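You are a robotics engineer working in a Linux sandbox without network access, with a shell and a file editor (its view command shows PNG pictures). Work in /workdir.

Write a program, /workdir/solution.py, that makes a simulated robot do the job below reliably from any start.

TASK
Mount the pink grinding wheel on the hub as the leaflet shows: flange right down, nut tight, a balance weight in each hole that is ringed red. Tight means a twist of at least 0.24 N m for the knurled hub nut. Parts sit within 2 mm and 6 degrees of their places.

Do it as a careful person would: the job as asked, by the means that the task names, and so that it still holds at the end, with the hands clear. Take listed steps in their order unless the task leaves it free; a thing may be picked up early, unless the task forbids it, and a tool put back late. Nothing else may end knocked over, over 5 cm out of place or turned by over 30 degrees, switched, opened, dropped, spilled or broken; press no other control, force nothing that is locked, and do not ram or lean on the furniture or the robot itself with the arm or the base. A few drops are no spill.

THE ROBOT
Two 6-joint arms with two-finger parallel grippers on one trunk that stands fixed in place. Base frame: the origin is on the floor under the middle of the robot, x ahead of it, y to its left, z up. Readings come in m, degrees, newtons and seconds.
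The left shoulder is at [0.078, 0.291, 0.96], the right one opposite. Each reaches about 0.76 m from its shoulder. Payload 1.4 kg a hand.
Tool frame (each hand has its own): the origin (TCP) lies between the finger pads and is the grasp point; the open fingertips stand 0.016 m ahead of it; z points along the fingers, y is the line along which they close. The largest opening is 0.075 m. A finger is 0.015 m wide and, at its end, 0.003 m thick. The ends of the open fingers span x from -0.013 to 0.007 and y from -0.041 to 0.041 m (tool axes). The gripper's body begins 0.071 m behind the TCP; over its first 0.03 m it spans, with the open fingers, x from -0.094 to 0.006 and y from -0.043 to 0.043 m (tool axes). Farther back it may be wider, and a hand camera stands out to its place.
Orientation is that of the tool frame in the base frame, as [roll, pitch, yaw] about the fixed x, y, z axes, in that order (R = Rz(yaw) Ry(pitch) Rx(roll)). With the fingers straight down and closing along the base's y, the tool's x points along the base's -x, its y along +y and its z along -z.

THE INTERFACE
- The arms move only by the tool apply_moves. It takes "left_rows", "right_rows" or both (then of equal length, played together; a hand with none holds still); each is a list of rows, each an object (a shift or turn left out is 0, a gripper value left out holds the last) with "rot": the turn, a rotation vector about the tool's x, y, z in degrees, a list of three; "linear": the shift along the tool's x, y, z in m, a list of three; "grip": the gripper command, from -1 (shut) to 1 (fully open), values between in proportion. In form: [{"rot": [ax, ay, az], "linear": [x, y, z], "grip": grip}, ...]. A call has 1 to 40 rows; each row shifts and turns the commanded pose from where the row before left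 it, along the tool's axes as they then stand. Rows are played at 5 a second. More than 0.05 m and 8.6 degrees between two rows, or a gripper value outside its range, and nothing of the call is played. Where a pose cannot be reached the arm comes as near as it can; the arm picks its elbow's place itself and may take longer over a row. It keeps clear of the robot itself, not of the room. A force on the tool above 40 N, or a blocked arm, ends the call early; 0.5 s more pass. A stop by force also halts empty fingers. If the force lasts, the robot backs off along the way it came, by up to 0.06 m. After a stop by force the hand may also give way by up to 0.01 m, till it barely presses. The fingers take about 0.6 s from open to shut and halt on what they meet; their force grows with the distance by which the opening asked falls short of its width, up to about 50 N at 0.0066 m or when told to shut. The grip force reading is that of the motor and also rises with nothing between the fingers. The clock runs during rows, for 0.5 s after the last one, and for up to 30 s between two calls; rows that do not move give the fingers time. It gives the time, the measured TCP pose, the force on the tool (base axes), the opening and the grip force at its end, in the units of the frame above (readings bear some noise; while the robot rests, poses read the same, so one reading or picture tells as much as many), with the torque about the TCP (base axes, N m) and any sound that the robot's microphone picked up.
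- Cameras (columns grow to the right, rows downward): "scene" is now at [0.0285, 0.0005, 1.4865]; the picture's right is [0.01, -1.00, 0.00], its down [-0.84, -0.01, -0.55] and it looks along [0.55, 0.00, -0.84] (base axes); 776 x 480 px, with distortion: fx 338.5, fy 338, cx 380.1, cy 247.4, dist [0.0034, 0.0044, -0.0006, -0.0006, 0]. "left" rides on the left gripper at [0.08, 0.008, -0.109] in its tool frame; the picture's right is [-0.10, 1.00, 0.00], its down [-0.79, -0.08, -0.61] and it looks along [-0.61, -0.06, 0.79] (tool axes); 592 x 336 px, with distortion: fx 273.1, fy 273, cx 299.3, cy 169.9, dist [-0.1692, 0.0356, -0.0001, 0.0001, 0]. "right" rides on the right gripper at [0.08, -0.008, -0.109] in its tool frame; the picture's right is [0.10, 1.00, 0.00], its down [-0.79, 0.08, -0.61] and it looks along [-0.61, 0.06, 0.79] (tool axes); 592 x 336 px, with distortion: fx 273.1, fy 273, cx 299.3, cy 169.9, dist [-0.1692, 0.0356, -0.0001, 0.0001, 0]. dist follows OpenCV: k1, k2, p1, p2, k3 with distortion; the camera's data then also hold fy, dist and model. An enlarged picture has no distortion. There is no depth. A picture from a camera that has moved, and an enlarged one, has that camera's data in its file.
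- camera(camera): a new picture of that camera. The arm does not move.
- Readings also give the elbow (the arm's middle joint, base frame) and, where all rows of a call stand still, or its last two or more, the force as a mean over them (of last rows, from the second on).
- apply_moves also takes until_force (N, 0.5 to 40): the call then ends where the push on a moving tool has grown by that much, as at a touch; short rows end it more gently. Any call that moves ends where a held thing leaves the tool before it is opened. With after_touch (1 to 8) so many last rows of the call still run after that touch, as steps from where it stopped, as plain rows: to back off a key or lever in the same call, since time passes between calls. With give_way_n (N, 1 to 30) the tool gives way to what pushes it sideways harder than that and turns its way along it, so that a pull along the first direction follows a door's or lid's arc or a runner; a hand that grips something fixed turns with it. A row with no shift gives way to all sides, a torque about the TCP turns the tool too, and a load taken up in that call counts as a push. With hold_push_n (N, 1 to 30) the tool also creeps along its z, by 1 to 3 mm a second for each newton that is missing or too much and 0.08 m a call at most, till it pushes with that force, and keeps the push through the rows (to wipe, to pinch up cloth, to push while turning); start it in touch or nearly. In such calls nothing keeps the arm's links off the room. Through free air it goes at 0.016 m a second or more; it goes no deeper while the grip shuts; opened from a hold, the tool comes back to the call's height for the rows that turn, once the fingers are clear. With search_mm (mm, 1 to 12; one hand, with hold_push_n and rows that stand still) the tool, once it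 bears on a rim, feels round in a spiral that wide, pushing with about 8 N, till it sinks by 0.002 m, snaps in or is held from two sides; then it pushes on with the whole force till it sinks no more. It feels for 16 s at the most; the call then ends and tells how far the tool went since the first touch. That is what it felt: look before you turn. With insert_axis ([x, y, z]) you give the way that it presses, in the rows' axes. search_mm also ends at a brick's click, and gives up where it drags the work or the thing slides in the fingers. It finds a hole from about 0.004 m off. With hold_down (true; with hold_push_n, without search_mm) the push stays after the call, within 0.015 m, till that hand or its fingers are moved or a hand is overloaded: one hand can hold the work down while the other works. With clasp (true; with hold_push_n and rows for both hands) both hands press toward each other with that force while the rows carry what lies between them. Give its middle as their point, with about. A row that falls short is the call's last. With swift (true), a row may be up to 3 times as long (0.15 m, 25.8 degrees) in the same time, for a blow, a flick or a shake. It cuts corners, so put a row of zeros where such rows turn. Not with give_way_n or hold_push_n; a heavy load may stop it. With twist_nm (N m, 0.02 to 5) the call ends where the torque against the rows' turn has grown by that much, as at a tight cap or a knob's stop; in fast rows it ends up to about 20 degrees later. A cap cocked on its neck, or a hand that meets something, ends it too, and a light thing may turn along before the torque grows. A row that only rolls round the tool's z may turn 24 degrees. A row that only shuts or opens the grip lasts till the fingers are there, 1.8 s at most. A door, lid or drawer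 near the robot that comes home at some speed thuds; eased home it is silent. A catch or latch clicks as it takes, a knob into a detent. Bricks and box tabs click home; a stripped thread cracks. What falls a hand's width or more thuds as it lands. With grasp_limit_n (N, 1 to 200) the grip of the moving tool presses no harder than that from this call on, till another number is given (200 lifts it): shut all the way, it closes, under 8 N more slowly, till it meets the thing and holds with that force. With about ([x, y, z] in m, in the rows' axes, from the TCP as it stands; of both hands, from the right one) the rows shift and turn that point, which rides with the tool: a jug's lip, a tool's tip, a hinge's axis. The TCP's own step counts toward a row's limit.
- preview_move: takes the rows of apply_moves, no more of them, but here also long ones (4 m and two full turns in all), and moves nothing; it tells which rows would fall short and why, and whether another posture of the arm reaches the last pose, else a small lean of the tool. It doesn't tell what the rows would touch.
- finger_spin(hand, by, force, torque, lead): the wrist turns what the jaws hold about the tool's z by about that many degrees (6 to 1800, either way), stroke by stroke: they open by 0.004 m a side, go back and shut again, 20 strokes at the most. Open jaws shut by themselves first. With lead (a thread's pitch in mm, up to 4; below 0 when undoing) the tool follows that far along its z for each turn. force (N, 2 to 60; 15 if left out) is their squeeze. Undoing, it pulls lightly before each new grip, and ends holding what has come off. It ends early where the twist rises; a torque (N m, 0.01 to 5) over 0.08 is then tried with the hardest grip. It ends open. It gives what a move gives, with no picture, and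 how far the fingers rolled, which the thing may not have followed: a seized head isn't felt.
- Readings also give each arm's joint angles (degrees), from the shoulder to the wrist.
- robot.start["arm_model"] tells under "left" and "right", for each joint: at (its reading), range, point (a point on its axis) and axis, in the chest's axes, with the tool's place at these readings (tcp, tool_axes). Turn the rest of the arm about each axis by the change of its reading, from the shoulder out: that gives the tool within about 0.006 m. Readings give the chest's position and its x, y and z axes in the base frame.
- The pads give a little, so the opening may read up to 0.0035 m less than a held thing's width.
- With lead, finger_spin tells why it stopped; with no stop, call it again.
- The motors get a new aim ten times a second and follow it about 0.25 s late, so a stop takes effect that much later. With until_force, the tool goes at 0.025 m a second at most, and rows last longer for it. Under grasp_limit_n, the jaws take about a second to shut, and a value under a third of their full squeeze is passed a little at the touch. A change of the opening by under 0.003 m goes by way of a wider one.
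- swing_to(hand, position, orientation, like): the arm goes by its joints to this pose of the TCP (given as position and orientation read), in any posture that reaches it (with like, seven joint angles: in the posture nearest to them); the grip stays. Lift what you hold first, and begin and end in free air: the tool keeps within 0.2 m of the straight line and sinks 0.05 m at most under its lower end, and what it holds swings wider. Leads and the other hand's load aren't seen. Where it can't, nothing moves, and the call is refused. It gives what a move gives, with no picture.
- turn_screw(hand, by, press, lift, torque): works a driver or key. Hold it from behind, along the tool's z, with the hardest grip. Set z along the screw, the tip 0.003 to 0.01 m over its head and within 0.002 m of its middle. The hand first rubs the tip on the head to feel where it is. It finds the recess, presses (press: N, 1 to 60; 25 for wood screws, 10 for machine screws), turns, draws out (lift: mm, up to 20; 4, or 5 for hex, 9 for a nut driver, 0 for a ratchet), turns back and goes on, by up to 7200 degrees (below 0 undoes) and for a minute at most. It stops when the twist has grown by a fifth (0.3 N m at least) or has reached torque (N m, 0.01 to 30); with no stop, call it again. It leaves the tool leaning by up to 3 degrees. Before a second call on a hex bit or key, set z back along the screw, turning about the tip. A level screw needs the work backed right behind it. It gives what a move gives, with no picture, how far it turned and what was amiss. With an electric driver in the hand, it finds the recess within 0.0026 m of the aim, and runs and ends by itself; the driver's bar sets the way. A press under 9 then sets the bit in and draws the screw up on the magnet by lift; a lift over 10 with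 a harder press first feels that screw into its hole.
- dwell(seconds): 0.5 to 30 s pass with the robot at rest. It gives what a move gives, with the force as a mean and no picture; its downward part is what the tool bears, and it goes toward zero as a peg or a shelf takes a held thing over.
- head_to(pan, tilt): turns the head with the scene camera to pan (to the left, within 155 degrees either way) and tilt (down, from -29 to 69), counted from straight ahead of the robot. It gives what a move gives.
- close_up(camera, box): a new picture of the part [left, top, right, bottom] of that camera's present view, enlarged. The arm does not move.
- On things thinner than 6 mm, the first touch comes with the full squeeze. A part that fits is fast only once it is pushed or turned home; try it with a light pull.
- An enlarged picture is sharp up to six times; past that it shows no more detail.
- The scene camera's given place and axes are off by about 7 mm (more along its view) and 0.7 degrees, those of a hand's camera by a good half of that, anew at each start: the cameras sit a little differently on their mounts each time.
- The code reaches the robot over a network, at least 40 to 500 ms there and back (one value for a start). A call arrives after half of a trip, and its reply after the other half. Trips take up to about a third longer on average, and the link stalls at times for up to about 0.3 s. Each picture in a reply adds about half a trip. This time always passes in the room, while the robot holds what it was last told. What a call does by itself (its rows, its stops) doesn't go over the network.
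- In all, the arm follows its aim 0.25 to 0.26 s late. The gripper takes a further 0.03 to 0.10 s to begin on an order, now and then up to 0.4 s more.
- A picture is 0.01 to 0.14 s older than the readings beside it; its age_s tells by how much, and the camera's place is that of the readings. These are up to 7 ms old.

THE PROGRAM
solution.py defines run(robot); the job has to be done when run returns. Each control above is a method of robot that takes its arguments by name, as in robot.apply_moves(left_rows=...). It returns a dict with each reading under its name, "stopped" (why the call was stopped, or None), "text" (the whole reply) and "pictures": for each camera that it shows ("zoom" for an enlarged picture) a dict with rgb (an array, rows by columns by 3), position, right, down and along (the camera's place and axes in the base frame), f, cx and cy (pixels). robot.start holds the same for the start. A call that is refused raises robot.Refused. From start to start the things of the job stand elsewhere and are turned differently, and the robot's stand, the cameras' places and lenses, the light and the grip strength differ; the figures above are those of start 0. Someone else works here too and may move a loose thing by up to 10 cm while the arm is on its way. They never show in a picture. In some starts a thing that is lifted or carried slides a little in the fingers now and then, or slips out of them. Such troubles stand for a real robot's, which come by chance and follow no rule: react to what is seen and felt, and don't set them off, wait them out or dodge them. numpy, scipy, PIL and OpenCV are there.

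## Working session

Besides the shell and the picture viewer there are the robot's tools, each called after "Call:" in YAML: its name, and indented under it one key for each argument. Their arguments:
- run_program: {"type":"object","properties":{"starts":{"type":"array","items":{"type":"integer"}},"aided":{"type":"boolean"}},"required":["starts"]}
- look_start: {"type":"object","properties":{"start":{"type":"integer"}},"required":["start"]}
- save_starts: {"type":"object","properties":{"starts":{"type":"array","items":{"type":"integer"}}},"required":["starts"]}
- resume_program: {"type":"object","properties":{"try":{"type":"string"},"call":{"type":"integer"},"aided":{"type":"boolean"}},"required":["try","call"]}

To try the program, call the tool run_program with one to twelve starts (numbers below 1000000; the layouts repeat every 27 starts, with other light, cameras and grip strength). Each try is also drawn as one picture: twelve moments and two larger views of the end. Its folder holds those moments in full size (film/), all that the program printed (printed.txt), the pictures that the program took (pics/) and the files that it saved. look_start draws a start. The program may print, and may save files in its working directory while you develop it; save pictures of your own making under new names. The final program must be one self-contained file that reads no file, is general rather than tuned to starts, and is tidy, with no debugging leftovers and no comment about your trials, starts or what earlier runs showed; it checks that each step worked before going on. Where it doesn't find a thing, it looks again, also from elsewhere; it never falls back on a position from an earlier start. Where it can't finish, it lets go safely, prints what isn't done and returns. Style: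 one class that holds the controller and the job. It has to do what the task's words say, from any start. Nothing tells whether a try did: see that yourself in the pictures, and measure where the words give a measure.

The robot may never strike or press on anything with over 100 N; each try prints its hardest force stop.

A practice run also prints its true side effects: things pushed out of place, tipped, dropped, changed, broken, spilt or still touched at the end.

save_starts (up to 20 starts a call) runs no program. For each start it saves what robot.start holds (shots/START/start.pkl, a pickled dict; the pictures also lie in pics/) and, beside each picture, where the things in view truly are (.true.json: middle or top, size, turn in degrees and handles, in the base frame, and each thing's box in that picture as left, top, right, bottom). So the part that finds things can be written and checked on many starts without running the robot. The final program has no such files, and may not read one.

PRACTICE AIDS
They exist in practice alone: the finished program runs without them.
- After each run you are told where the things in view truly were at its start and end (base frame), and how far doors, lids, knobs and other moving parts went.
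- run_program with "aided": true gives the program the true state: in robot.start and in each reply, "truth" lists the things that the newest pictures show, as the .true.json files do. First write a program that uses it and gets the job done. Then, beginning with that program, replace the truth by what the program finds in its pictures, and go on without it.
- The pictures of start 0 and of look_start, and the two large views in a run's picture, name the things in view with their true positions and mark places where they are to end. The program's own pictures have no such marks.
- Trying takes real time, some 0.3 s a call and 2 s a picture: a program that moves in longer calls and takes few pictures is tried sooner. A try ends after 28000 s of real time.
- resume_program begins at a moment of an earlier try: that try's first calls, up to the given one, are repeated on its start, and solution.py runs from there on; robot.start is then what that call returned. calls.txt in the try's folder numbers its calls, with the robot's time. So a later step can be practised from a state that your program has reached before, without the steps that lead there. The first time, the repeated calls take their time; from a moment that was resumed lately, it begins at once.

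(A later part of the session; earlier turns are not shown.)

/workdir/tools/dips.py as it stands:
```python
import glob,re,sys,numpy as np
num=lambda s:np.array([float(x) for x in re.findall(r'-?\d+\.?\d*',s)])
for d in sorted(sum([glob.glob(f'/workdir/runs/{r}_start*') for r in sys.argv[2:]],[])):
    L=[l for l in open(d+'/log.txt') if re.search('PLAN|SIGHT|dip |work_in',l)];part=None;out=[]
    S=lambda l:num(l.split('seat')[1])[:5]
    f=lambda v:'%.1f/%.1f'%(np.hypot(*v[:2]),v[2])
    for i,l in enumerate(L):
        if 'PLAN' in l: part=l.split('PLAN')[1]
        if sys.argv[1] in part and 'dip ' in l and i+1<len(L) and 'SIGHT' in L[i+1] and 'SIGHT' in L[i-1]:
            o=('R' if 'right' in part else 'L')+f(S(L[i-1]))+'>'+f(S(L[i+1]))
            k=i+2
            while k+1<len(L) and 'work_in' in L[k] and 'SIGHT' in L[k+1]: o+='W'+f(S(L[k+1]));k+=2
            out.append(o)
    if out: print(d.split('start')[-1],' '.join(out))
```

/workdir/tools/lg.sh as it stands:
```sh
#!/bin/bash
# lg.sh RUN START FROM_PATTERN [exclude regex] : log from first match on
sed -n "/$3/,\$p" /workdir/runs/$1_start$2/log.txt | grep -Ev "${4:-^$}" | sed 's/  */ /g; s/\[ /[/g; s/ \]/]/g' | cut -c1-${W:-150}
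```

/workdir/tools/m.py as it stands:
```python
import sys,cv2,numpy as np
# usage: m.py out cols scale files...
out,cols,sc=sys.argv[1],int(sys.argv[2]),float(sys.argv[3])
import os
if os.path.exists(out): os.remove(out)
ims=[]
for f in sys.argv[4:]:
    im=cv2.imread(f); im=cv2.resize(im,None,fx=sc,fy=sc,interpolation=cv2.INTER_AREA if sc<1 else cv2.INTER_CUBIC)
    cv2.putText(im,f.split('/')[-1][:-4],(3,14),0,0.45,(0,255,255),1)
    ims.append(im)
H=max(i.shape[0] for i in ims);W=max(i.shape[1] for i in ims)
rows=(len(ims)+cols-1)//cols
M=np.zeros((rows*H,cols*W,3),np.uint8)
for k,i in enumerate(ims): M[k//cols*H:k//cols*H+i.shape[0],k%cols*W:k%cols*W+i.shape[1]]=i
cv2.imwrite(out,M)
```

```bash
cd /workdir; W=260 tools/lg.sh 044 31 "PLACE" "tap|fit" | head -24
```

```text
[102 t168.0] PLACE ['right']
[103 t168.0] TEXT apply_moves ['stopped in row 25 (right hand): the force on the tool passed its limit at 40 N (the readings are from after the stop); the commanded pose is now the measured one']
[103 t174.4] STOPPED at [44.4 57.2 31.3 64.9 17.4 35.5] F [1.4, 1.2, -1.9] rows 25 [[57.3, 23.0, 66.4], [57.3, 23.0, 66.4], [55.4, 23.7, 64.4]]
[104 t175.4] RESYNC at [44.4 58.2 30.2 66.1 17.6 35.6] cmd [44.2 55.2 29.9 63.8 18.3 35.5] F [-1.0, -1.3, -6.0]
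[105 t175.4] TEXT apply_moves ['stopped in row 9 (right hand): the force on the tool passed its limit at 40 N (the readings are from after the stop); the commanded pose is now the measured one']
[105 t177.8] STOPPED at [44.5 57.2 32. 65.9 17.4 36.1] F [5.3, 4.9, -1.0] rows 10 [[53.6, 23.0, 64.4], [53.6, 23.0, 64.4], [53.6, 23.0, 64.4]]
[106 t178.8] RESYNC at [44.4 58.8 30.3 65.5 17.5 36.] cmd [44.3 55.3 30.5 65. 18.3 36.1] F [8.2, 8.3, -1.4]
[106 t178.8] PROBLEM the right arm was stopped in row 9 (right hand): the force on the tool passed its limit at 40 N (the readings are from after the stop); the commanded pose is now the measured one
[106 t178.8] SET_DOWN ['right']
[107 t185.9] follow r 2 [26. 49. 66. 35. -16. -45.] err [-0.33 -0.56 -0.11 -2.26 -0.67 -0.02] bias [-0. 0. -0.4 1.3 0.7 -0.] lag [0.5 2. 0.7 1.1 1. 0.9]
[108 t188.7] follow r 2 [26. 54. 68. 31. -15. -45.] err [-0.25 -0.09 -1.01 0.6 0.38 -0.] bias [-0. 0.1 0.1 1. 0.4 -0.] lag [0.5 2.1 1.1 1.3 0.8 0.9]
[109 t195.4] work_in () got [0. 1.8 0.5 -1.84 0.08 -0.01] lead [0.25 -0.1 1.11 -0.96 -0.49 0.02]
[110 t202.2] work_in () got [-0.1 0.28 -0.15 -0.72 -0.23 0.03] lead [0.35 0.42 1.47 -1.17 -0.25 -0.]
[110 t202.2] RELEASE ['right']
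[113 t206.4] grip (0.046,) 0.0461 0.1
[114 t208.8] follow r 1 [25. 51. 71. 32. -16. -47.] err [0.24 0.2 0.26 -0.06 0.49 0.12] bias [-0.1 -0.1 -0.1 0. -0.1 -0.1] lag [0.7 2.2 1. 1.3 0.9 0.9]
```

```bash
cd /workdir; W=200 tools/lg.sh 042 29 "PLAN flange" "tap" | sed 's/bias.*//' | head -24; grep -h "reconcile" runs/042_start*/log.txt | grep "), array" | sed 's/res.*//; s/.*reconcile//' | tr -s ' ' | paste - - | cut -c1-150
```

```text
[90 t136.0] PLAN flange 40.7 right lean 55 [27. 83. 32. 11. -3. -3.] [49. 47. 108. -28. 17. 11.] [446.1 80.94 737.36]
[90 t136.0] PICK ['right', 'flange', 0.015]
[91 t140.6] grip (0.075,) 0.075 0.0
[92 t147.2] follow r 1 [27. 67. 57. 3. -4. -4.] err [0.34 0.57 -0.04 0.25 -0.33 0.02] 
[93 t147.2] fit flange q 0.81 d [-0.8 -0.4 1.4 0.2 -0.3 -0.2] at [683.7 32.3 739.2] tilt 0.4
[94 t149.1] grip (0.052,) 0.0521 0.0
[95 t151.2] follow r 1 [27. 68. 57. 0. -3. -4.] err [0.08 -0.2 -0.59 0.33 0.57 0.05] 
[96 t151.2] fit flange q 0.83 d [-0.1 -0.5 -0.5 0. -0.3 -0.4] at [684.4 32.2 737.2] tilt 0.3
[98 t153.8] fit flange q 0.81 d [-0.8 1.6 0.5 0.1 -0.3 -0.2] at [683.7 34.3 738.2] tilt 0.4
[98 t153.8] settle 3 calls, left [-1.3 -0.1 -4.1 0.2 0.1 0.2]
[99 t157.4] follow r 1 [27. 81. 35. 9. -3. -3.] err [-0.34 -0.51 0.08 0.01 -0.16 0.25] 
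[100 t157.4] fit flange q 0.82 d [0.6 -1. -0.2 0.1 -0.2 -0.4] at [685.2 31.7 737.5] tilt 0.3
[102 t160.0] fit flange q 0.75 d [-0.4 0.4 0.3 0.1 -0.2 -0.4] at [684.1 33.1 738.] tilt 0.3
[104 t162.0] fit flange q 0.75 d [-0.5 0.9 -0.4 0.1 -0.2 0.] at [684. 33.6 737.4] tilt 0.2
[106 t163.8] fit flange q 0.76 d [0.7 -1.8 -0. 0.1 -0.2 -0.2] at [685.3 30.9 737.7] tilt 0.3
[106 t163.8] settle 7 calls, left [0.4 0.3 0. -0.7 -0.2 -0.4]
[107 t166.1] grip (0,) 0.0322 54.4
[108 t169.6] follow r 2 [27. 77. 34. 15. -4. -3.] err [0. 0.92 0.65 -1.46 0.11 -0.01] 
[109 t171.7] follow r 1 [27. 76. 35. 16. -4. -3.] err [0. 0.31 0.97 -0.47 0. -0.] 
[110 t173.8] follow r 1 [27. 76. 34. 16. -4. -3.] err [0.03 -0.45 0.6 0.05 0.13 -0.01] 
[110 t173.8] SET_DOWN ['right']
[111 t180.4] follow r 3 [49. 37. 108. -19. 17. 11.] err [-0.36 0.09 -0.82 -0.74 0.21 0.24] 
[112 t183.1] follow r 2 [49. 45. 109. -25. 17. 10.] err [-0.19 0.26 -0.39 0.38 -0.02 -0.35] 
[113 t189.8] work_in () got [0.12 2.52 -0.46 -3.19 0.06 0.4] lead [0.07 -0.22 0.67 0.52 -0.03 -0.06]
 [ 0.27 0.51 0.21 0.41 -1.94 0.58] [2.02 0.02 2.69] 	 [ 0.22 0.82 -0.61 -1.24 -1.23 0.47] [-0.57 -4.5 1.38] 
 [ 0.21 1.65 0.29 1.44 0.79 -0.4 ] [-10.71 3.01 6.12] 	 [ 0.05 1.55 -1.13 -0.06 -0.94 -1.27] [-21.72 -9.03 2.43] 
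 [-0.76 1.3 0.81 0.4 -0.16 2.02] [-11.48 1.6 -7.24] 	 [-0.21 2.47 1.8 7.03 -3.24 -1.62] [ 17.22 -18.1 -6.71] 
 [ 0.99 0.56 -0.1 1.82 0.59 2.49] [-13.72 8.57 20.49] 	 [-3.46 0.49 -2.66 -0.32 1.85 2.14] [-48.18 46.24 12.96] 
 [-0.11 -0.34 -0.67 -0.56 -0.74 -1.35] [-20.16 12.69 14.42] 	 [ 1.18 -0.01 -0.78 0.29 1.71 -2.23] [-12.19 5.45 13.62] 
 [-0.23 -0.25 0.02 0.33 -1.06 -0.12] [-9.87 1.47 6.47] 	 [ 0.4 0.55 -0.17 -0.48 0.6 -1.29] [-9.18 -4.15 9.51] 
 [-0.26 -1.8 -0.43 -0.62 1.6 2.15] [-6.25 4.41 -0.63] 	 [-0.22 -0.14 -0.19 0.31 3.96 -0.67] [-9.79 7.43 9.62] 
 [ 0.21 1.65 -0.41 1.1 0.71 -2.83] [7.82 2.7 2.96] 	 [-1.04 1.89 0.39 1.74 0.93 -0.34] [ 7.2 -1.47 9.72] 
 [-0.1 0.61 -0.26 -0.59 -2.58 3.06] [-8.94 1.55 -4.06] 	 [ 0.22 1.11 0.3 0.24 1.3 -1.32] [ 1.86 0.8 -2.87] 
 [ 0.29 0.4 0.6 1.29 0.28 -1.52] [-2. 3.84 7.5 ] 	 [-0.16 0.57 -0.41 0.11 -0.08 -0.56] [-9.33 -2.21 3.46] 
 [ 1.05 0.81 0.03 0.37 1.4 -1.15] [ 4.36 -3.69 -0.96] 	 [-0.23 -0.45 -0.68 -1.36 2.68 -1.24] [-8.35 -1.16 -8.96] 
 [ 0.55 1.21 -0.3 0.2 -0.06 -0.16] [11.49 7.05 3.74] 	 [-0.91 1.43 -0.58 -0.77 -1.42 2.59] [7.47 6.49 3.65] 
```

```bash
cd /workdir; W=130 tools/lg.sh 042 30 "PLACE" "tap|fit" | sed 's/bias.*//' | sed -n '1,200p' | grep -v "^\[[0-9]* t[0-9.]*\] follow" | sed -n '5,8p;16,22p;29,37p' | cut -d']' -f2-; grep INSPECT runs/042_start30/log.txt | cut -d']' -f2-; f=$(ls runs/042_start30/fit*wheel.jpg | awk -F'fit' '$2+0>100 && $2+0<114'); echo $f; python3 tools/m.py /tmp/a.png 3 0.6 $(echo $f | tr ' ' '\n' | tail -3)
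```

```text
 settle 8 calls, left [1.4 -0.3 -0.7 0.4 0.3 -0.4]
 dip 0.012 got [-0.02 2.13 -0.05 1.1 -0.11 -0.15] lead [0.53 1.56 -0.05 -1.44 0.27 1.]
 SIGHT from seat [-3.1 2.7 47.9] axis [4. -0.6] yaw -134.6
 SIGHT from seat [-3.1 2.8 48.] axis [4.1 -0.6] yaw -134.7
 SIGHT from seat [-1. 1.1 14.5] axis [3.7 -0.4] yaw -134.5
 work_in (2.5,) got [0.11 0.43 -0.21 -1.93 -1. 1.58] lead [-0.11 0.14 0.39 2.41 1.99 -2.48]
 SIGHT from seat [-2.8 2.7 14.8] axis [3.3 -0.6] yaw -133.6
 SIGHT from seat [-2.3 2.8 24.6] axis [4.7 -2.1] yaw -134.5
 SIGHT from seat [-0.6 1.6 15.9] axis [4.2 -0.] yaw -135.4
 SIGHT from seat [-0.3 0.9 17.3] axis [3.4 1.1] yaw -135.4
 SIGHT from seat [2. -2.2 19.4] axis [3.2 1.7] yaw -136.1
 RELEASE ['left']
 grip (0.044,) 0.0438 0.0
 SURVEY []
 INSPECT wheel q 0.84 aside -0.1 height 6.5 tilt 5.4 yaw -0.0
 PLAN wheel 9.3 right lean 90 [33. 68. 107. -87. -58. -82.] [28. 72. 85. -62. -58. 87.] [433.96 148.23 812.03]
 PICK ['right', 'wheel', 0.025]
 grip (0.075,) 0.075 0.1
 grip (0.044,) 0.044 0.0
 settle 1 calls, left [0.1 -0.3 -2.1 0.4 0.1 -0.3]
 INSPECT wheel q 0.18 aside 0.0 height -24.8 tilt 8.3 yaw -0.0
 INSPECT wheel q 0.84 aside -0.1 height 6.5 tilt 5.4 yaw -0.0
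 INSPECT wheel q 0.83 aside 0.3 height 8.2 tilt 9.3 yaw 0.6
 INSPECT wheel q 0.82 aside 1.0 height 10.9 tilt 14.3 yaw -0.7
 INSPECT wheel q 0.83 aside 0.3 height 5.5 tilt 4.7 yaw 0.2
 INSPECT wheel q 0.84 aside 0.6 height 7.2 tilt 9.0 yaw -0.1
 INSPECT wheel q 0.84 aside 0.8 height 9.4 tilt 12.3 yaw -0.6
 INSPECT wheel q 0.84 aside 1.1 height 11.1 tilt 14.6 yaw -0.8
 INSPECT wheel q 0.84 aside 0.2 height 4.4 tilt 4.6 yaw 0.4
runs/042_start30/fit0110_wheel.jpg
```

View /tmp/a.png

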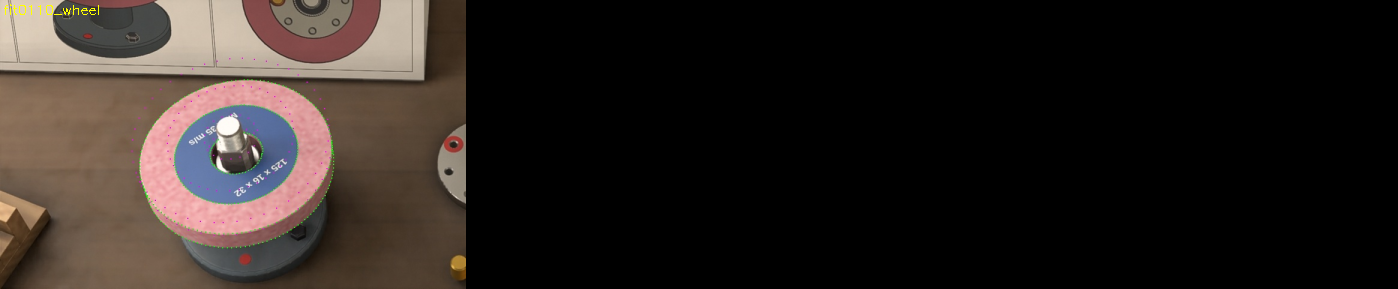

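```bash
cd /workdir; python3 tools/sm.py 042 53 29| sed "s/(#\([0-9]*\) 'stopped[^)]*)[^)]*)/(stop \1)/g" | cut -c1-200; python3 tools/dips.py wheel 042; python3 tools/dips.py weight 042
```

```text
== 042_start29 <wh .18 -2.5 -18.5> 
  #34 wh l90 c3.1: s1 | s8 d s11 d W R <wh .82 0.0 0.4> 
  #90 fl r55 c40.7: s3 s7 |DOWN W W R <fl .24 -0.1 -7.7> 
  #127 fl l20 c6.3: s3 s3 | s32 d s17 d W R <fl .75 -0.1 0.4> 
  #216 nu l25 c1.1: s5 s7 | s17 d W R <fl .71 -0.1 0.4> <nu .80 -0.0 9.8> 
  #276 screw: s20 21x ..None 0.26 0.33 0.41 0.52 <fl .72 0.2 0.5> <nu .79 0.0 0.6> 
  #564 fi r50 c9.0: s1 s5 | s20 d W s47 d W s41 d W s20 d W s44 d W 
  #789 !! the first weight does not go on |DOWN W W R <fl .78 0.2 0.4> <fi .34 3.9 -2.3> 
  #806 fi r50 c9.0: s5 s7 | s35 d W s32 d W s41 d W s44 d W s32 d W 
  #1049 !! the first weight does not go on |DOWN W W R <fl .78 0.2 0.4> <fi .25 4.3 -3.4> 
  #1066 fi l30 c2.8: s9 s3 | s29 d W R <fl .75 0.2 0.3> <fi .68 0.3 0.4> 
  #1138 se r50 c9.0: s1 (stop 1149) s14 | s20 d W R <fl .73 0.2 0.4> <se .75 0.0 0.5>
== 042_start53 <wh .25 -0.1 -20.0> 
  #31 wh l90 c2.4: s2 | s8 d s5 d W s11 d W s23 d W s11 d W s14 d W 
  #156 !! the wheel does not go on R <wh .74 -0.9 8.2> 
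  #169 wh l90 c3.5: s2 | (stop 182) s5 d s23 d W s14 d W s14 d W s38 d W s20 d W 
  #339 !! the wheel does not go on R <wh .81 -1.4 10.9> 
  #352 wh r90 c2.8: s1 s1 | s5 d s60 d W s60 d W s60 d W s60 d W s60 d W 
  #710 !! the wheel does not go on R <wh .71 -0.3 1.1> 
  #723 fl l45 c4.9: s3 s7 | s11 d s14 d W R <fl .71 0.1 1.1> 
  #793 nu l25 c2.0: s1 s1 | s20 d W R <fl .63 0.2 -0.2> <nu .61 -0.1 9.3> 
  #846 screw: s5 20x ..0.13 0.25 0.23 0.38 0.53 <fl .57 0.3 0.2> <nu .65 0.1 0.6> 
  #1036 fi l30 c2.5: s5 s7 | s50 d W R <fl .62 0.3 0.1> <fi .72 0.7 0.6> 
  #1127 se r50 c9.1: 
  #1130 !! the second weight is not where it was <fl .65 0.3 0.1> <se .32 5.6 -4.5> 
  #1137 se r80 c31.6: s1 s40 | s60 d W 
  #1317 !! the right hand does not get into place |DOWN W W R <fl .62 0.3 0.1> <se .38 4.2 -5.9> 
  #1333 se r80 c31.2: s1 s40 | s60 d W s53 d W s60 d W s60 d W 
  #1708 !! the right hand does not get into place |DOWN W W R <fl .62 0.3 0.1> <se .45 4.1 -6.0> 
  #1724 se r80 c29.9: s1 s40 | s60 d W s53 d W 
  #1970 !! the right hand does not get into place |DOWN W W R <fl .63 0.2 0.0> <se .30 5.2 -4.5> 
  #1986 se r80 c30.8: s3 s40 | s60 d W s64 d W s66 d W 
  #2325 !! the right hand does not get into place |DOWN W W R <fl .63 0.2 -0.0> <se .33 5.1 -4.2> 
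  #2341 se r80 c31.6: s3 s40 | s60 d W 
  #2530 !! the right hand does not get into place |DOWN W W R <fl .65 0.2 -0.0> <se .28 5.2 -4.1> 
  #2546 se r80 c32.4: s3 
  #2595 !! the right hand does not get into place <fl .65 0.2 -0.0> <se .30 5.1 -4.5> 
  #2604 se r80 c32.1: s1 s40 | s68 d W s70 d R <fl .61 0.2 -0.0> <se .28 -4.9 10.1> <fl .61 3.7 -5.2> <se .28 -2.1 4.7> 
  #2829 se l80 c584.9: 
  #2832 !! the second weight is not where it was <fl .58 0.3 -0.1> <se .27 -4.4 10.2> <fl .59 3.5 -5.3> <se .28 -2.1 4.6>
29 L1.8/60.9>2.7/48.1 L1.3/20.0>0.6/13.6W0.9/5.3
30 L0.9/59.5>4.1/47.9 L0.2/16.6>1.5/14.5W3.9/14.8 L2.8/19.6>0.4/13.4W1.3/4.8 R0.8/60.0>1.6/51.3 R0.8/19.3>0.4/14.4W0.4/5.2 R1.6/61.1>2.3/46.2 R0.7/19.1>0.3/14.0W0.4/4.0
31 L0.7/57.9>3.2/41.1 L1.7/19.1>0.5/13.4W0.9/5.6
35 L0.8/61.2>1.3/51.6 L1.3/19.2>0.4/13.3W0.8/5.4
39 L1.6/59.6>1.5/48.8 L1.2/19.5>0.8/13.9W0.4/2.9
44 L2.3/59.9>2.3/48.7 L1.6/19.8>0.4/13.8W0.5/5.6
47 L0.3/60.1>2.7/47.8 L1.2/18.3>0.4/13.0W0.7/1.3
48 L1.1/57.3>2.2/49.2 L1.4/20.1>1.1/12.5W0.4/1.7
49 L1.2/59.3>2.1/49.5 L0.9/17.5>0.6/13.6W0.9/5.2
51 L1.1/59.7>2.6/47.5 L0.9/18.7>0.8/13.1W0.1/2.0
52 L1.3/59.3>2.4/50.0 L1.4/18.9>0.3/12.8W0.0/2.4
53 L1.3/57.5>0.9/49.4 L1.1/21.1>1.0/21.2W1.2/21.0 L1.3/21.2>1.4/21.1W1.5/21.0 L1.5/21.2>1.5/21.1W1.4/21.1 L1.4/21.1>1.3/21.0W1.2/21.0 L1.3/21.3>1.3/21.2W1.5/21.0 L1.4/59.7>1.8/50.5 L1.2/21.3>1.2/21.1W3.6/17.6 L1.2/21.1>1.1/21.2W0.6/20.8 L1.3/21.0>1.0/21.1W1.2/19.9 L1.3/21.2>0.9/20.8W0.9/19.7 L1.5/20.9>1.5/20.8W1.2/20.3 R0.5/61.1>1.2/51.0 R0.4/21.7>0.4/21.7W0.3/21.7 R0.5/21.6>0.4/21.6W0.5/21.4 R0.6/21.0>0.7/21.1W0.8/21.0 R0.7/21.4>0.6/21.4W0.7/21.1 R0.8/20.9>0.7/21.0W0.6/21.3
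29 R0.9/10.3>0.6/8.4W2.3/6.7 R1.5/11.3>2.5/9.7W1.3/6.4 R1.4/13.4>1.4/13.3W4.2/6.7 R1.2/11.6>0.9/10.2W3.0/6.7 R0.9/10.5>1.9/9.6W0.6/5.7 R1.3/12.5>1.5/12.5W4.0/6.7 R1.5/10.9>1.7/11.0W1.3/6.7 R0.9/12.9>1.0/12.8W3.4/6.8 R0.4/9.3>0.1/9.2W0.4/5.8 R1.0/10.7>1.2/10.0W0.3/5.7 L1.3/10.9>0.1/5.6W0.8/-0.5 R0.2/9.7>0.7/6.1W1.1/-0.5
35 L1.4/12.2>0.5/2.7 R0.9/10.0>0.9/5.9W1.5/-0.4
39 L1.3/11.1>0.6/1.0 R0.8/10.7>0.4/6.4W1.3/-0.6
44 L1.7/12.4>0.2/5.2W0.4/-0.4 L0.9/10.7>0.5/5.3W0.8/-0.6
47 L1.3/12.3>0.4/5.3W0.8/-0.6 R0.8/11.9>1.1/6.1W1.4/-0.7
48 R0.6/11.2>0.9/5.5W1.0/-0.3 L1.2/11.1>0.2/5.6W0.3/2.5
49 L1.4/10.2>0.6/-0.6 L1.4/12.1>0.6/9.1W0.5/-0.6
51 R0.9/10.4>0.7/10.5W1.9/7.0 R0.8/9.1>1.6/7.1W0.7/5.6 R0.9/10.7>0.9/10.8W4.2/7.1 R0.5/9.4>0.5/5.9W1.5/-0.5 L1.6/7.0>2.1/7.0W1.9/6.9 L0.7/8.3>0.8/-0.7
52 L1.4/11.1>0.4/3.9 R1.0/12.2>0.6/6.1W1.0/-0.3
53 L2.3/14.4>0.6/4.2W0.4/0.0 R2.5/7.9>2.6/10.7W1.5/8.3 R2.8/7.6>1.7/7.4W1.5/7.5 R0.6/8.0>2.5/7.9W5.3/8.0 R3.4/14.8>3.6/8.3W5.0/8.0 R4.4/12.2>5.5/6.7W2.1/7.4 R1.9/10.0>4.3/8.4W4.6/8.5 R0.9/12.2>0.4/8.2W2.1/6.7 R1.4/12.0>0.2/8.0W1.7/7.7 R4.9/9.0>3.8/7.7W3.8/7.6 R3.5/15.2>4.5/7.0W4.2/8.1 R3.0/12.6>3.4/7.9W7.5/7.9 R1.1/9.3>2.6/8.4W3.0/8.4 R0.5/11.1>5.6/3.6
```

```bash
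cd /workdir; ls; wc -l src/*; ls runs | tail -30; cat src/a_geom.py src/c_arm.py
```

```text
backup
data
pics
runs
shots
solution.py
src
start0
tools
  137 src/a_geom.py
  219 src/b_vision.py
  123 src/c_arm.py
  338 src/d_class.py
  219 src/e_look.py
   77 src/f_plan.py
  159 src/g_handle.py
   70 src/h_nut.py
   63 src/i_job.py
 1405 total
038_start7
038_start8
038_start9
039_start1
039_start17
039_start2
039_start20
039_start21
039_start24
039_start26
039_start8
040_start10
041_start21
041_start4
041_start6
042_start29
042_start30
042_start31
042_start35
042_start39
042_start44
042_start47
042_start48
042_start49
042_start51
042_start52
042_start53
043_start29
043_start31
044_start31
"""Mounts the grinding wheel, flange, nut and balance weights on the hub.

Parts are located by fitting their outlines to enlarged pictures. The scene camera
gives the common frame; each look with a hand camera tells how far that arm truly is
from its readings. Lengths are in metres, except in the shape tables (millimetres).
"""
from contextlib import suppress
from types import SimpleNamespace

import cv2
import numpy as np
from numpy.linalg import inv, norm
from scipy.optimize import least_squares
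from scipy.spatial import ConvexHull
from scipy.spatial.transform import Rotation


# ---------------------------------------------------------------- frames

def shift(x=0.0, y=0.0, z=0.0):
    pose = np.eye(4)
    pose[:3, 3] = x, y, z
    return pose


def turn(axis, degrees):
    """Turn about 'x', 'y' or 'z'; an array of angles gives an array of poses."""
    angle = np.radians(degrees)
    i, j = {'x': (1, 2), 'y': (2, 0), 'z': (0, 1)}[axis]
    pose = np.tile(np.eye(4), np.shape(angle) + (1, 1))
    pose[..., i, i] = pose[..., j, j] = np.cos(angle)
    pose[..., j, i], pose[..., i, j] = np.sin(angle), -np.sin(angle)
    return pose


def carry(pose, points):
    """Points given in a frame, as seen from that frame's parent."""
    if pose.ndim > 2:
        return points @ np.swapaxes(pose[..., :3, :3], -1, -2) + pose[..., None, :3, 3]
    return np.asarray(points) @ pose[:3, :3].T + pose[:3, 3]


def gap(start, end):
    """Shift and rotation vector (parent axes) that take one pose to another."""
    rotation = Rotation.from_matrix(end[:3, :3] @ start[:3, :3].T)
    return np.r_[end[:3, 3] - start[:3, 3], rotation.as_rotvec()]


def moved(pose, step):
    """The pose after a shift and a turn about its own origin, as given by gap."""
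    result = shift(*(pose[:3, 3] + step[:3]))
    result[:3, :3] = Rotation.from_rotvec(step[3:]).as_matrix() @ pose[:3, :3]
    return result


def tilt(pose):
    return np.degrees(np.arccos(np.clip(pose[2, 2], -1, 1)))


def heading(pose):
    return np.degrees(np.arctan2(pose[1, 0] - pose[0, 1], pose[0, 0] + pose[1, 1]))


def upright(pose):
    return shift(*pose[:3, 3]) @ turn('z', heading(pose))


def belief(millimetres, degrees, axes=np.eye(4)):
    """Information matrix of a pose known to these spreads along the given axes."""
    spread = np.r_[np.ones(3) * millimetres / 1000, np.radians(np.ones(3) * degrees)]
    basis = np.kron(np.eye(2), axes[:3, :3])
    return basis @ np.diag(spread ** -2.0) @ basis.T


# ---------------------------------------------------------------- shapes
# solids: (bore radius, [(radius, z), ...]) bodies of revolution
# rings:  (radius, z, x, y) circular edges
# sides:  (radius, z from, z to) cylinder walls, seen as two straight edges
# lines:  straight edges through the listed corners
# mark:   (x, z, degrees between the places where it may be) the red mark that shows the flat

def shape(solids=(), rings=(), sides=(), lines=(), mark=None):
    return dict(solids=list(solids), rings=[(*ring, 0, 0)[:4] for ring in rings],
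                sides=list(sides), lines=list(lines), mark=mark)


def stacked(lower, upper, height):
    return shape(
        lower['solids'] + [(bore, [(r, z + height) for r, z in profile])
                           for bore, profile in upper['solids']],
        lower['rings'] + [(r, z + height, x, y) for r, z, x, y in upper['rings']],
        lower['sides'] + [(r, a + height, b + height) for r, a, b in upper['sides']])


FLANGE_HOLES = [(30.5 * np.cos(a), 30.5 * np.sin(a)) for a in np.radians(range(0, 360, 45))]
SHAPES = dict(
    hub=shape(
        [(0, [(52, 0), (52, 10.5), (50.5, 12), (18, 12.01), (18, 53.99), (38, 54), (38, 62),
              (15.7, 62.01), (15.7, 75.2), (13.7, 77), (9.5, 77.01), (9.5, 99), (8, 99.01),
              (8, 116.3), (7, 117.3)])],
        [(52, 0), (52, 10.5), (18, 12.1), (38, 53.9), (38, 62), (15.7, 62.1), (15.7, 75.2),
         (7, 117.3), (4, 12.4, 40, 0)],
        [(52, 0, 10), (18, 12, 54), (38, 54, 62), (15.7, 62, 75), (8, 100, 116)],
        mark=(42, 12.4, 2)),
    wheel=shape(
        [(17, [(62.5, -8), (62.5, 8)])],
        [(r, side * z) for r, z in ((62.5, 8.01), (40.1, 8.05), (17.1, 8.05)) for side in (-1, 1)],
        [(62.5, -8, 8)]),
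    flange=shape(
        [(10.3, [(38, 0.6), (38, 9.4), (37.4, 10), (16.5, 10.01), (16.5, 21.4), (15.9, 22)])],
        [(38, 0.6), (38, 9.45), (16.5, 10.4), (15.9, 22.05)]
        + [(3.4, 10.1, x, y) for x, y in FLANGE_HOLES],
        [(38, 0.6, 9.4), (16.5, 10.4, 21.4)],
        mark=(13, 22, 45)),
    nut=shape(
        [(8.4, [(11.6, 0), (11.6, 4.99), (14.9, 5), (15.7, 5.7), (15.7, 15.1), (14.9, 16)])],
        [(8.56, -0.05), (11.7, 0.5), (15.8, 5.7), (15.8, 15.1), (15, 16.05), (8.56, 16.05)],
        [(15.9, 5.7, 15.1)]),
    weight=shape(
        [(0, [(2.45, 0), (2.45, 6.99), (5.5, 7), (6, 7.65), (6, 21.9), (5, 22.9)])],
        [(2.5, 0.55), (6, 7.65), (6, 21.9), (5, 22.93)],
        [(2.5, 0.5, 7), (6, 7.6, 22)]),
)
FINGER_SLANT = [(-9.4, 14), (-17.8, 5), (-24.5, -5), (-34, -20), (-44.3, -35)]    # x, z
FINGER_BACK = [(3.2, 14), (5.1, 4), (6.6, -6), (13.7, -25), (24.2, -50)]    # thickness, z
FINGER_END = 16.5


def finger_shape(opening):
    lines, half = [], opening * 500
    for side in (-1, 1):
        lines += [[(x, side * half, z) for x, z in FINGER_SLANT],
                  [(4, side * (half + t), z) for t, z in FINGER_BACK],
                  [(4, side * (half + t), FINGER_END) for t in (0.3, 1.1, 2)]]
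    return shape(lines=lines)



# ---------------------------------------------------------------- arm geometry
# Joints, in degrees: swing, shoulder, elbow, wrist pitch, wrist yaw, roll.

LOWEST = np.array([-140, -88, 22, -88, -88, -118])
HIGHEST = np.array([140, 118, 175, 88, 88, 118])
SHOULDER, UPPER_ARM, FOREARM, CRANK, WRIST = 0.02, 0.264, 0.245, 0.06, 0.074
HAND = shift(0.044, 0, 0.1663)
FOREARM_POINTS = np.linspace((0, 0, 0), (0, 0, -0.12), 4)    # within 4.5 cm of these
RAISE = np.array([0, -5, 1, 0, 0, 0])    # lifts the hand by about 4 cm
PEDESTAL = (-4.85, 0, 5, 0.86)    # the robot's own base plate, as a post: x, y, radius, top
BACKLASH = np.array([0.17, 0, 0, 0, 0.1, 0.07])    # the motors' play to either side
SOFTNESS = np.array([0.72, 0.72, 0.72, 5.7, 5.7, 5.7])    # degrees for a newton metre
ROUGHNESS = np.array([0.05, 0.13, 0.16, 0.04, 0.04, 0.5])    # scatter of the smallest steps


def forearm_end(arm, joints):
    return (shift(*arm.base) @ turn('z', joints[..., 0]) @ shift(SHOULDER)
            @ turn('y', joints[..., 1]) @ shift(z=UPPER_ARM)
            @ turn('y', joints[..., 2]) @ shift(-CRANK, 0, FOREARM))


def forward(arm, joints):
    return (forearm_end(arm, joints) @ turn('y', joints[..., 3]) @ shift(z=WRIST)
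            @ turn('x', joints[..., 4]) @ turn('z', joints[..., 5]) @ HAND)


def inverse(arm, pose):
    """Joint angles for tool poses; not a number where a pose is too far away."""
    x, y, z = np.moveaxis((pose @ inv(HAND))[..., :3, 3] - arm.base, -1, 0)
    swing = np.arctan2(y, x)
    local = turn('z', -np.degrees(swing)) @ pose
    pitch = (np.arctan2(local[..., 0, 2], local[..., 2, 2]) + 0.5) % (2 * np.pi) - 0.5
    out, up = np.hypot(x, y) - SHOULDER - WRIST * np.sin(pitch), z - WRIST * np.cos(pitch)
    link = np.hypot(FOREARM, CRANK)
    with np.errstate(invalid='ignore'):
        bend = np.arccos((out ** 2 + up ** 2 - UPPER_ARM ** 2 - link ** 2) / (2 * UPPER_ARM * link))
    shoulder = np.arctan2(out, up) - np.arctan2(np.sin(bend), UPPER_ARM / link + np.cos(bend))
    elbow = bend + np.arctan2(CRANK, FOREARM)
    return np.degrees(np.stack([swing, shoulder, elbow, pitch - shoulder - elbow,
                                -np.arcsin(np.clip(local[..., 1, 2], -1, 1)),
                                np.arctan2(local[..., 1, 0], local[..., 1, 1])], -1))


def margin(joints):
    """Degrees to the nearest joint limit."""
    return np.nan_to_num(np.minimum(joints - LOWEST, HIGHEST - joints).min(-1), nan=-90)


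def pedestal_gap(arm, joints):
    """How far the forearm's end is from where the robot's guard for its own base stops it."""
    beyond = forearm_end(arm, joints)[..., [0, 2], 3] - (0.15, 0.845)
    return norm(np.maximum(beyond, 0), axis=-1) - 0.06


def jacobian(arm, joints, point=np.eye(4)):
    """How a frame riding on the tool shifts and turns for a degree of each joint."""
    poses = forward(arm, joints + np.vstack([np.zeros(6), np.eye(6) * 0.01])) @ point
    return np.transpose([gap(poses[0], pose) * 100 for pose in poses[1:]])


def leaning(azimuth, lean):
    """Tool pointing down, its fingertips swung by lean towards azimuth."""
    return turn('z', azimuth) @ turn('y', 180 - lean)


def finger_sections(opening):
    """Corners of cuts across both fingers, from tip to root, in the tool frame."""
    return np.array([[[(x, side * (opening * 500 + t), z) for x in (slant, 5) for t in (0, thick)]
                      for z, slant, thick in ((16.5, -8, 3), (4, -18, 5), (-6, -25, 6.6),
                                              (-25, -37, 14), (-50, -54, 25), (-71, -70, 25))]
                     for side in (-1, 1)]) / 1000


def hand_pieces(opening):
    """Convex pieces of the fingers, then the gripper's body, the wrist and the camera."""
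    boxes = [((-94, -44, 6), (-45, 0, 45), (-71, -105)),
             ((-80, -44, -8), (-38, 38), (-135, -170, -205))]
    camera = [(x, y, z) for x, z in ((103, -124), (90, -104), (45, -115), (45, -135), (85, -138))
              for y in (-21, 21)]
    return ([np.vstack(cuts) for finger in finger_sections(opening)
             for cuts in zip(finger, finger[1:])]
            + [np.stack(np.meshgrid(*box), -1).reshape(-1, 3) / 1000 for box in boxes]
            + [np.array(camera) / 1000])


def hand_points(opening):
    """Points on the hand and on the line of sight from its camera to the fingertips."""
    sight = np.linspace((0.008, 0, 0), (0.06, 0, -0.08), 9)
    return np.unique(np.vstack([*hand_pieces(opening), sight]), axis=0)


def hand_distance(points, opening):
    """Roughly how far points, given in the tool frame, lie outside the hand."""
    faces = [np.unique(ConvexHull(piece).equations.round(5), axis=0) for piece in hand_pieces(opening)]
    return np.min([(points @ face[:, :3].T + face[:, 3]).max(-1) for face in faces], 0)


def part_points(body):
    """Points on the outside of a shape."""
    return np.array([(r * np.cos(a), r * np.sin(a), z) for _, profile in body['solids']
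                     for r, z in profile for a in np.radians(range(0, 360, 30))]) / 1000


def posts_of(body, pose):
    """Upright posts (x, y, radius, top) that cover a shape."""
    if abs(pose[2, 2]) > 0.95:
        return [(*pose[:2, 3], r / 1000, pose[2, 3] + pose[2, 2] * z / 1000)
                for r, z in dict(body['solids'][0][1]).items()]
    return [(x, y, 0.004, z) for x, y, z in carry(pose, part_points(body)) if z >= pose[2, 3]]


def clearance(points, posts, slack=0):
    """Least distance from each set of points to the posts; below zero inside one."""
    least = np.full(points.shape[:-2], 0.05)
    low, high = points.reshape(-1, 3).min(0) - 0.1, points.reshape(-1, 3).max(0) + 0.1
    xs, ys, zs = np.moveaxis(points, -1, 0).astype(np.float32, order='C')
    for x, y, radius, top in np.float32(posts):
        if low[0] - radius < x < high[0] + radius and low[2] < top:
            aside = np.sqrt((xs - x) ** 2 + (ys - y) ** 2) - radius
            least = np.minimum(least, (np.maximum(aside, zs - top) - np.float32(slack)).min(-1))
    return least
```

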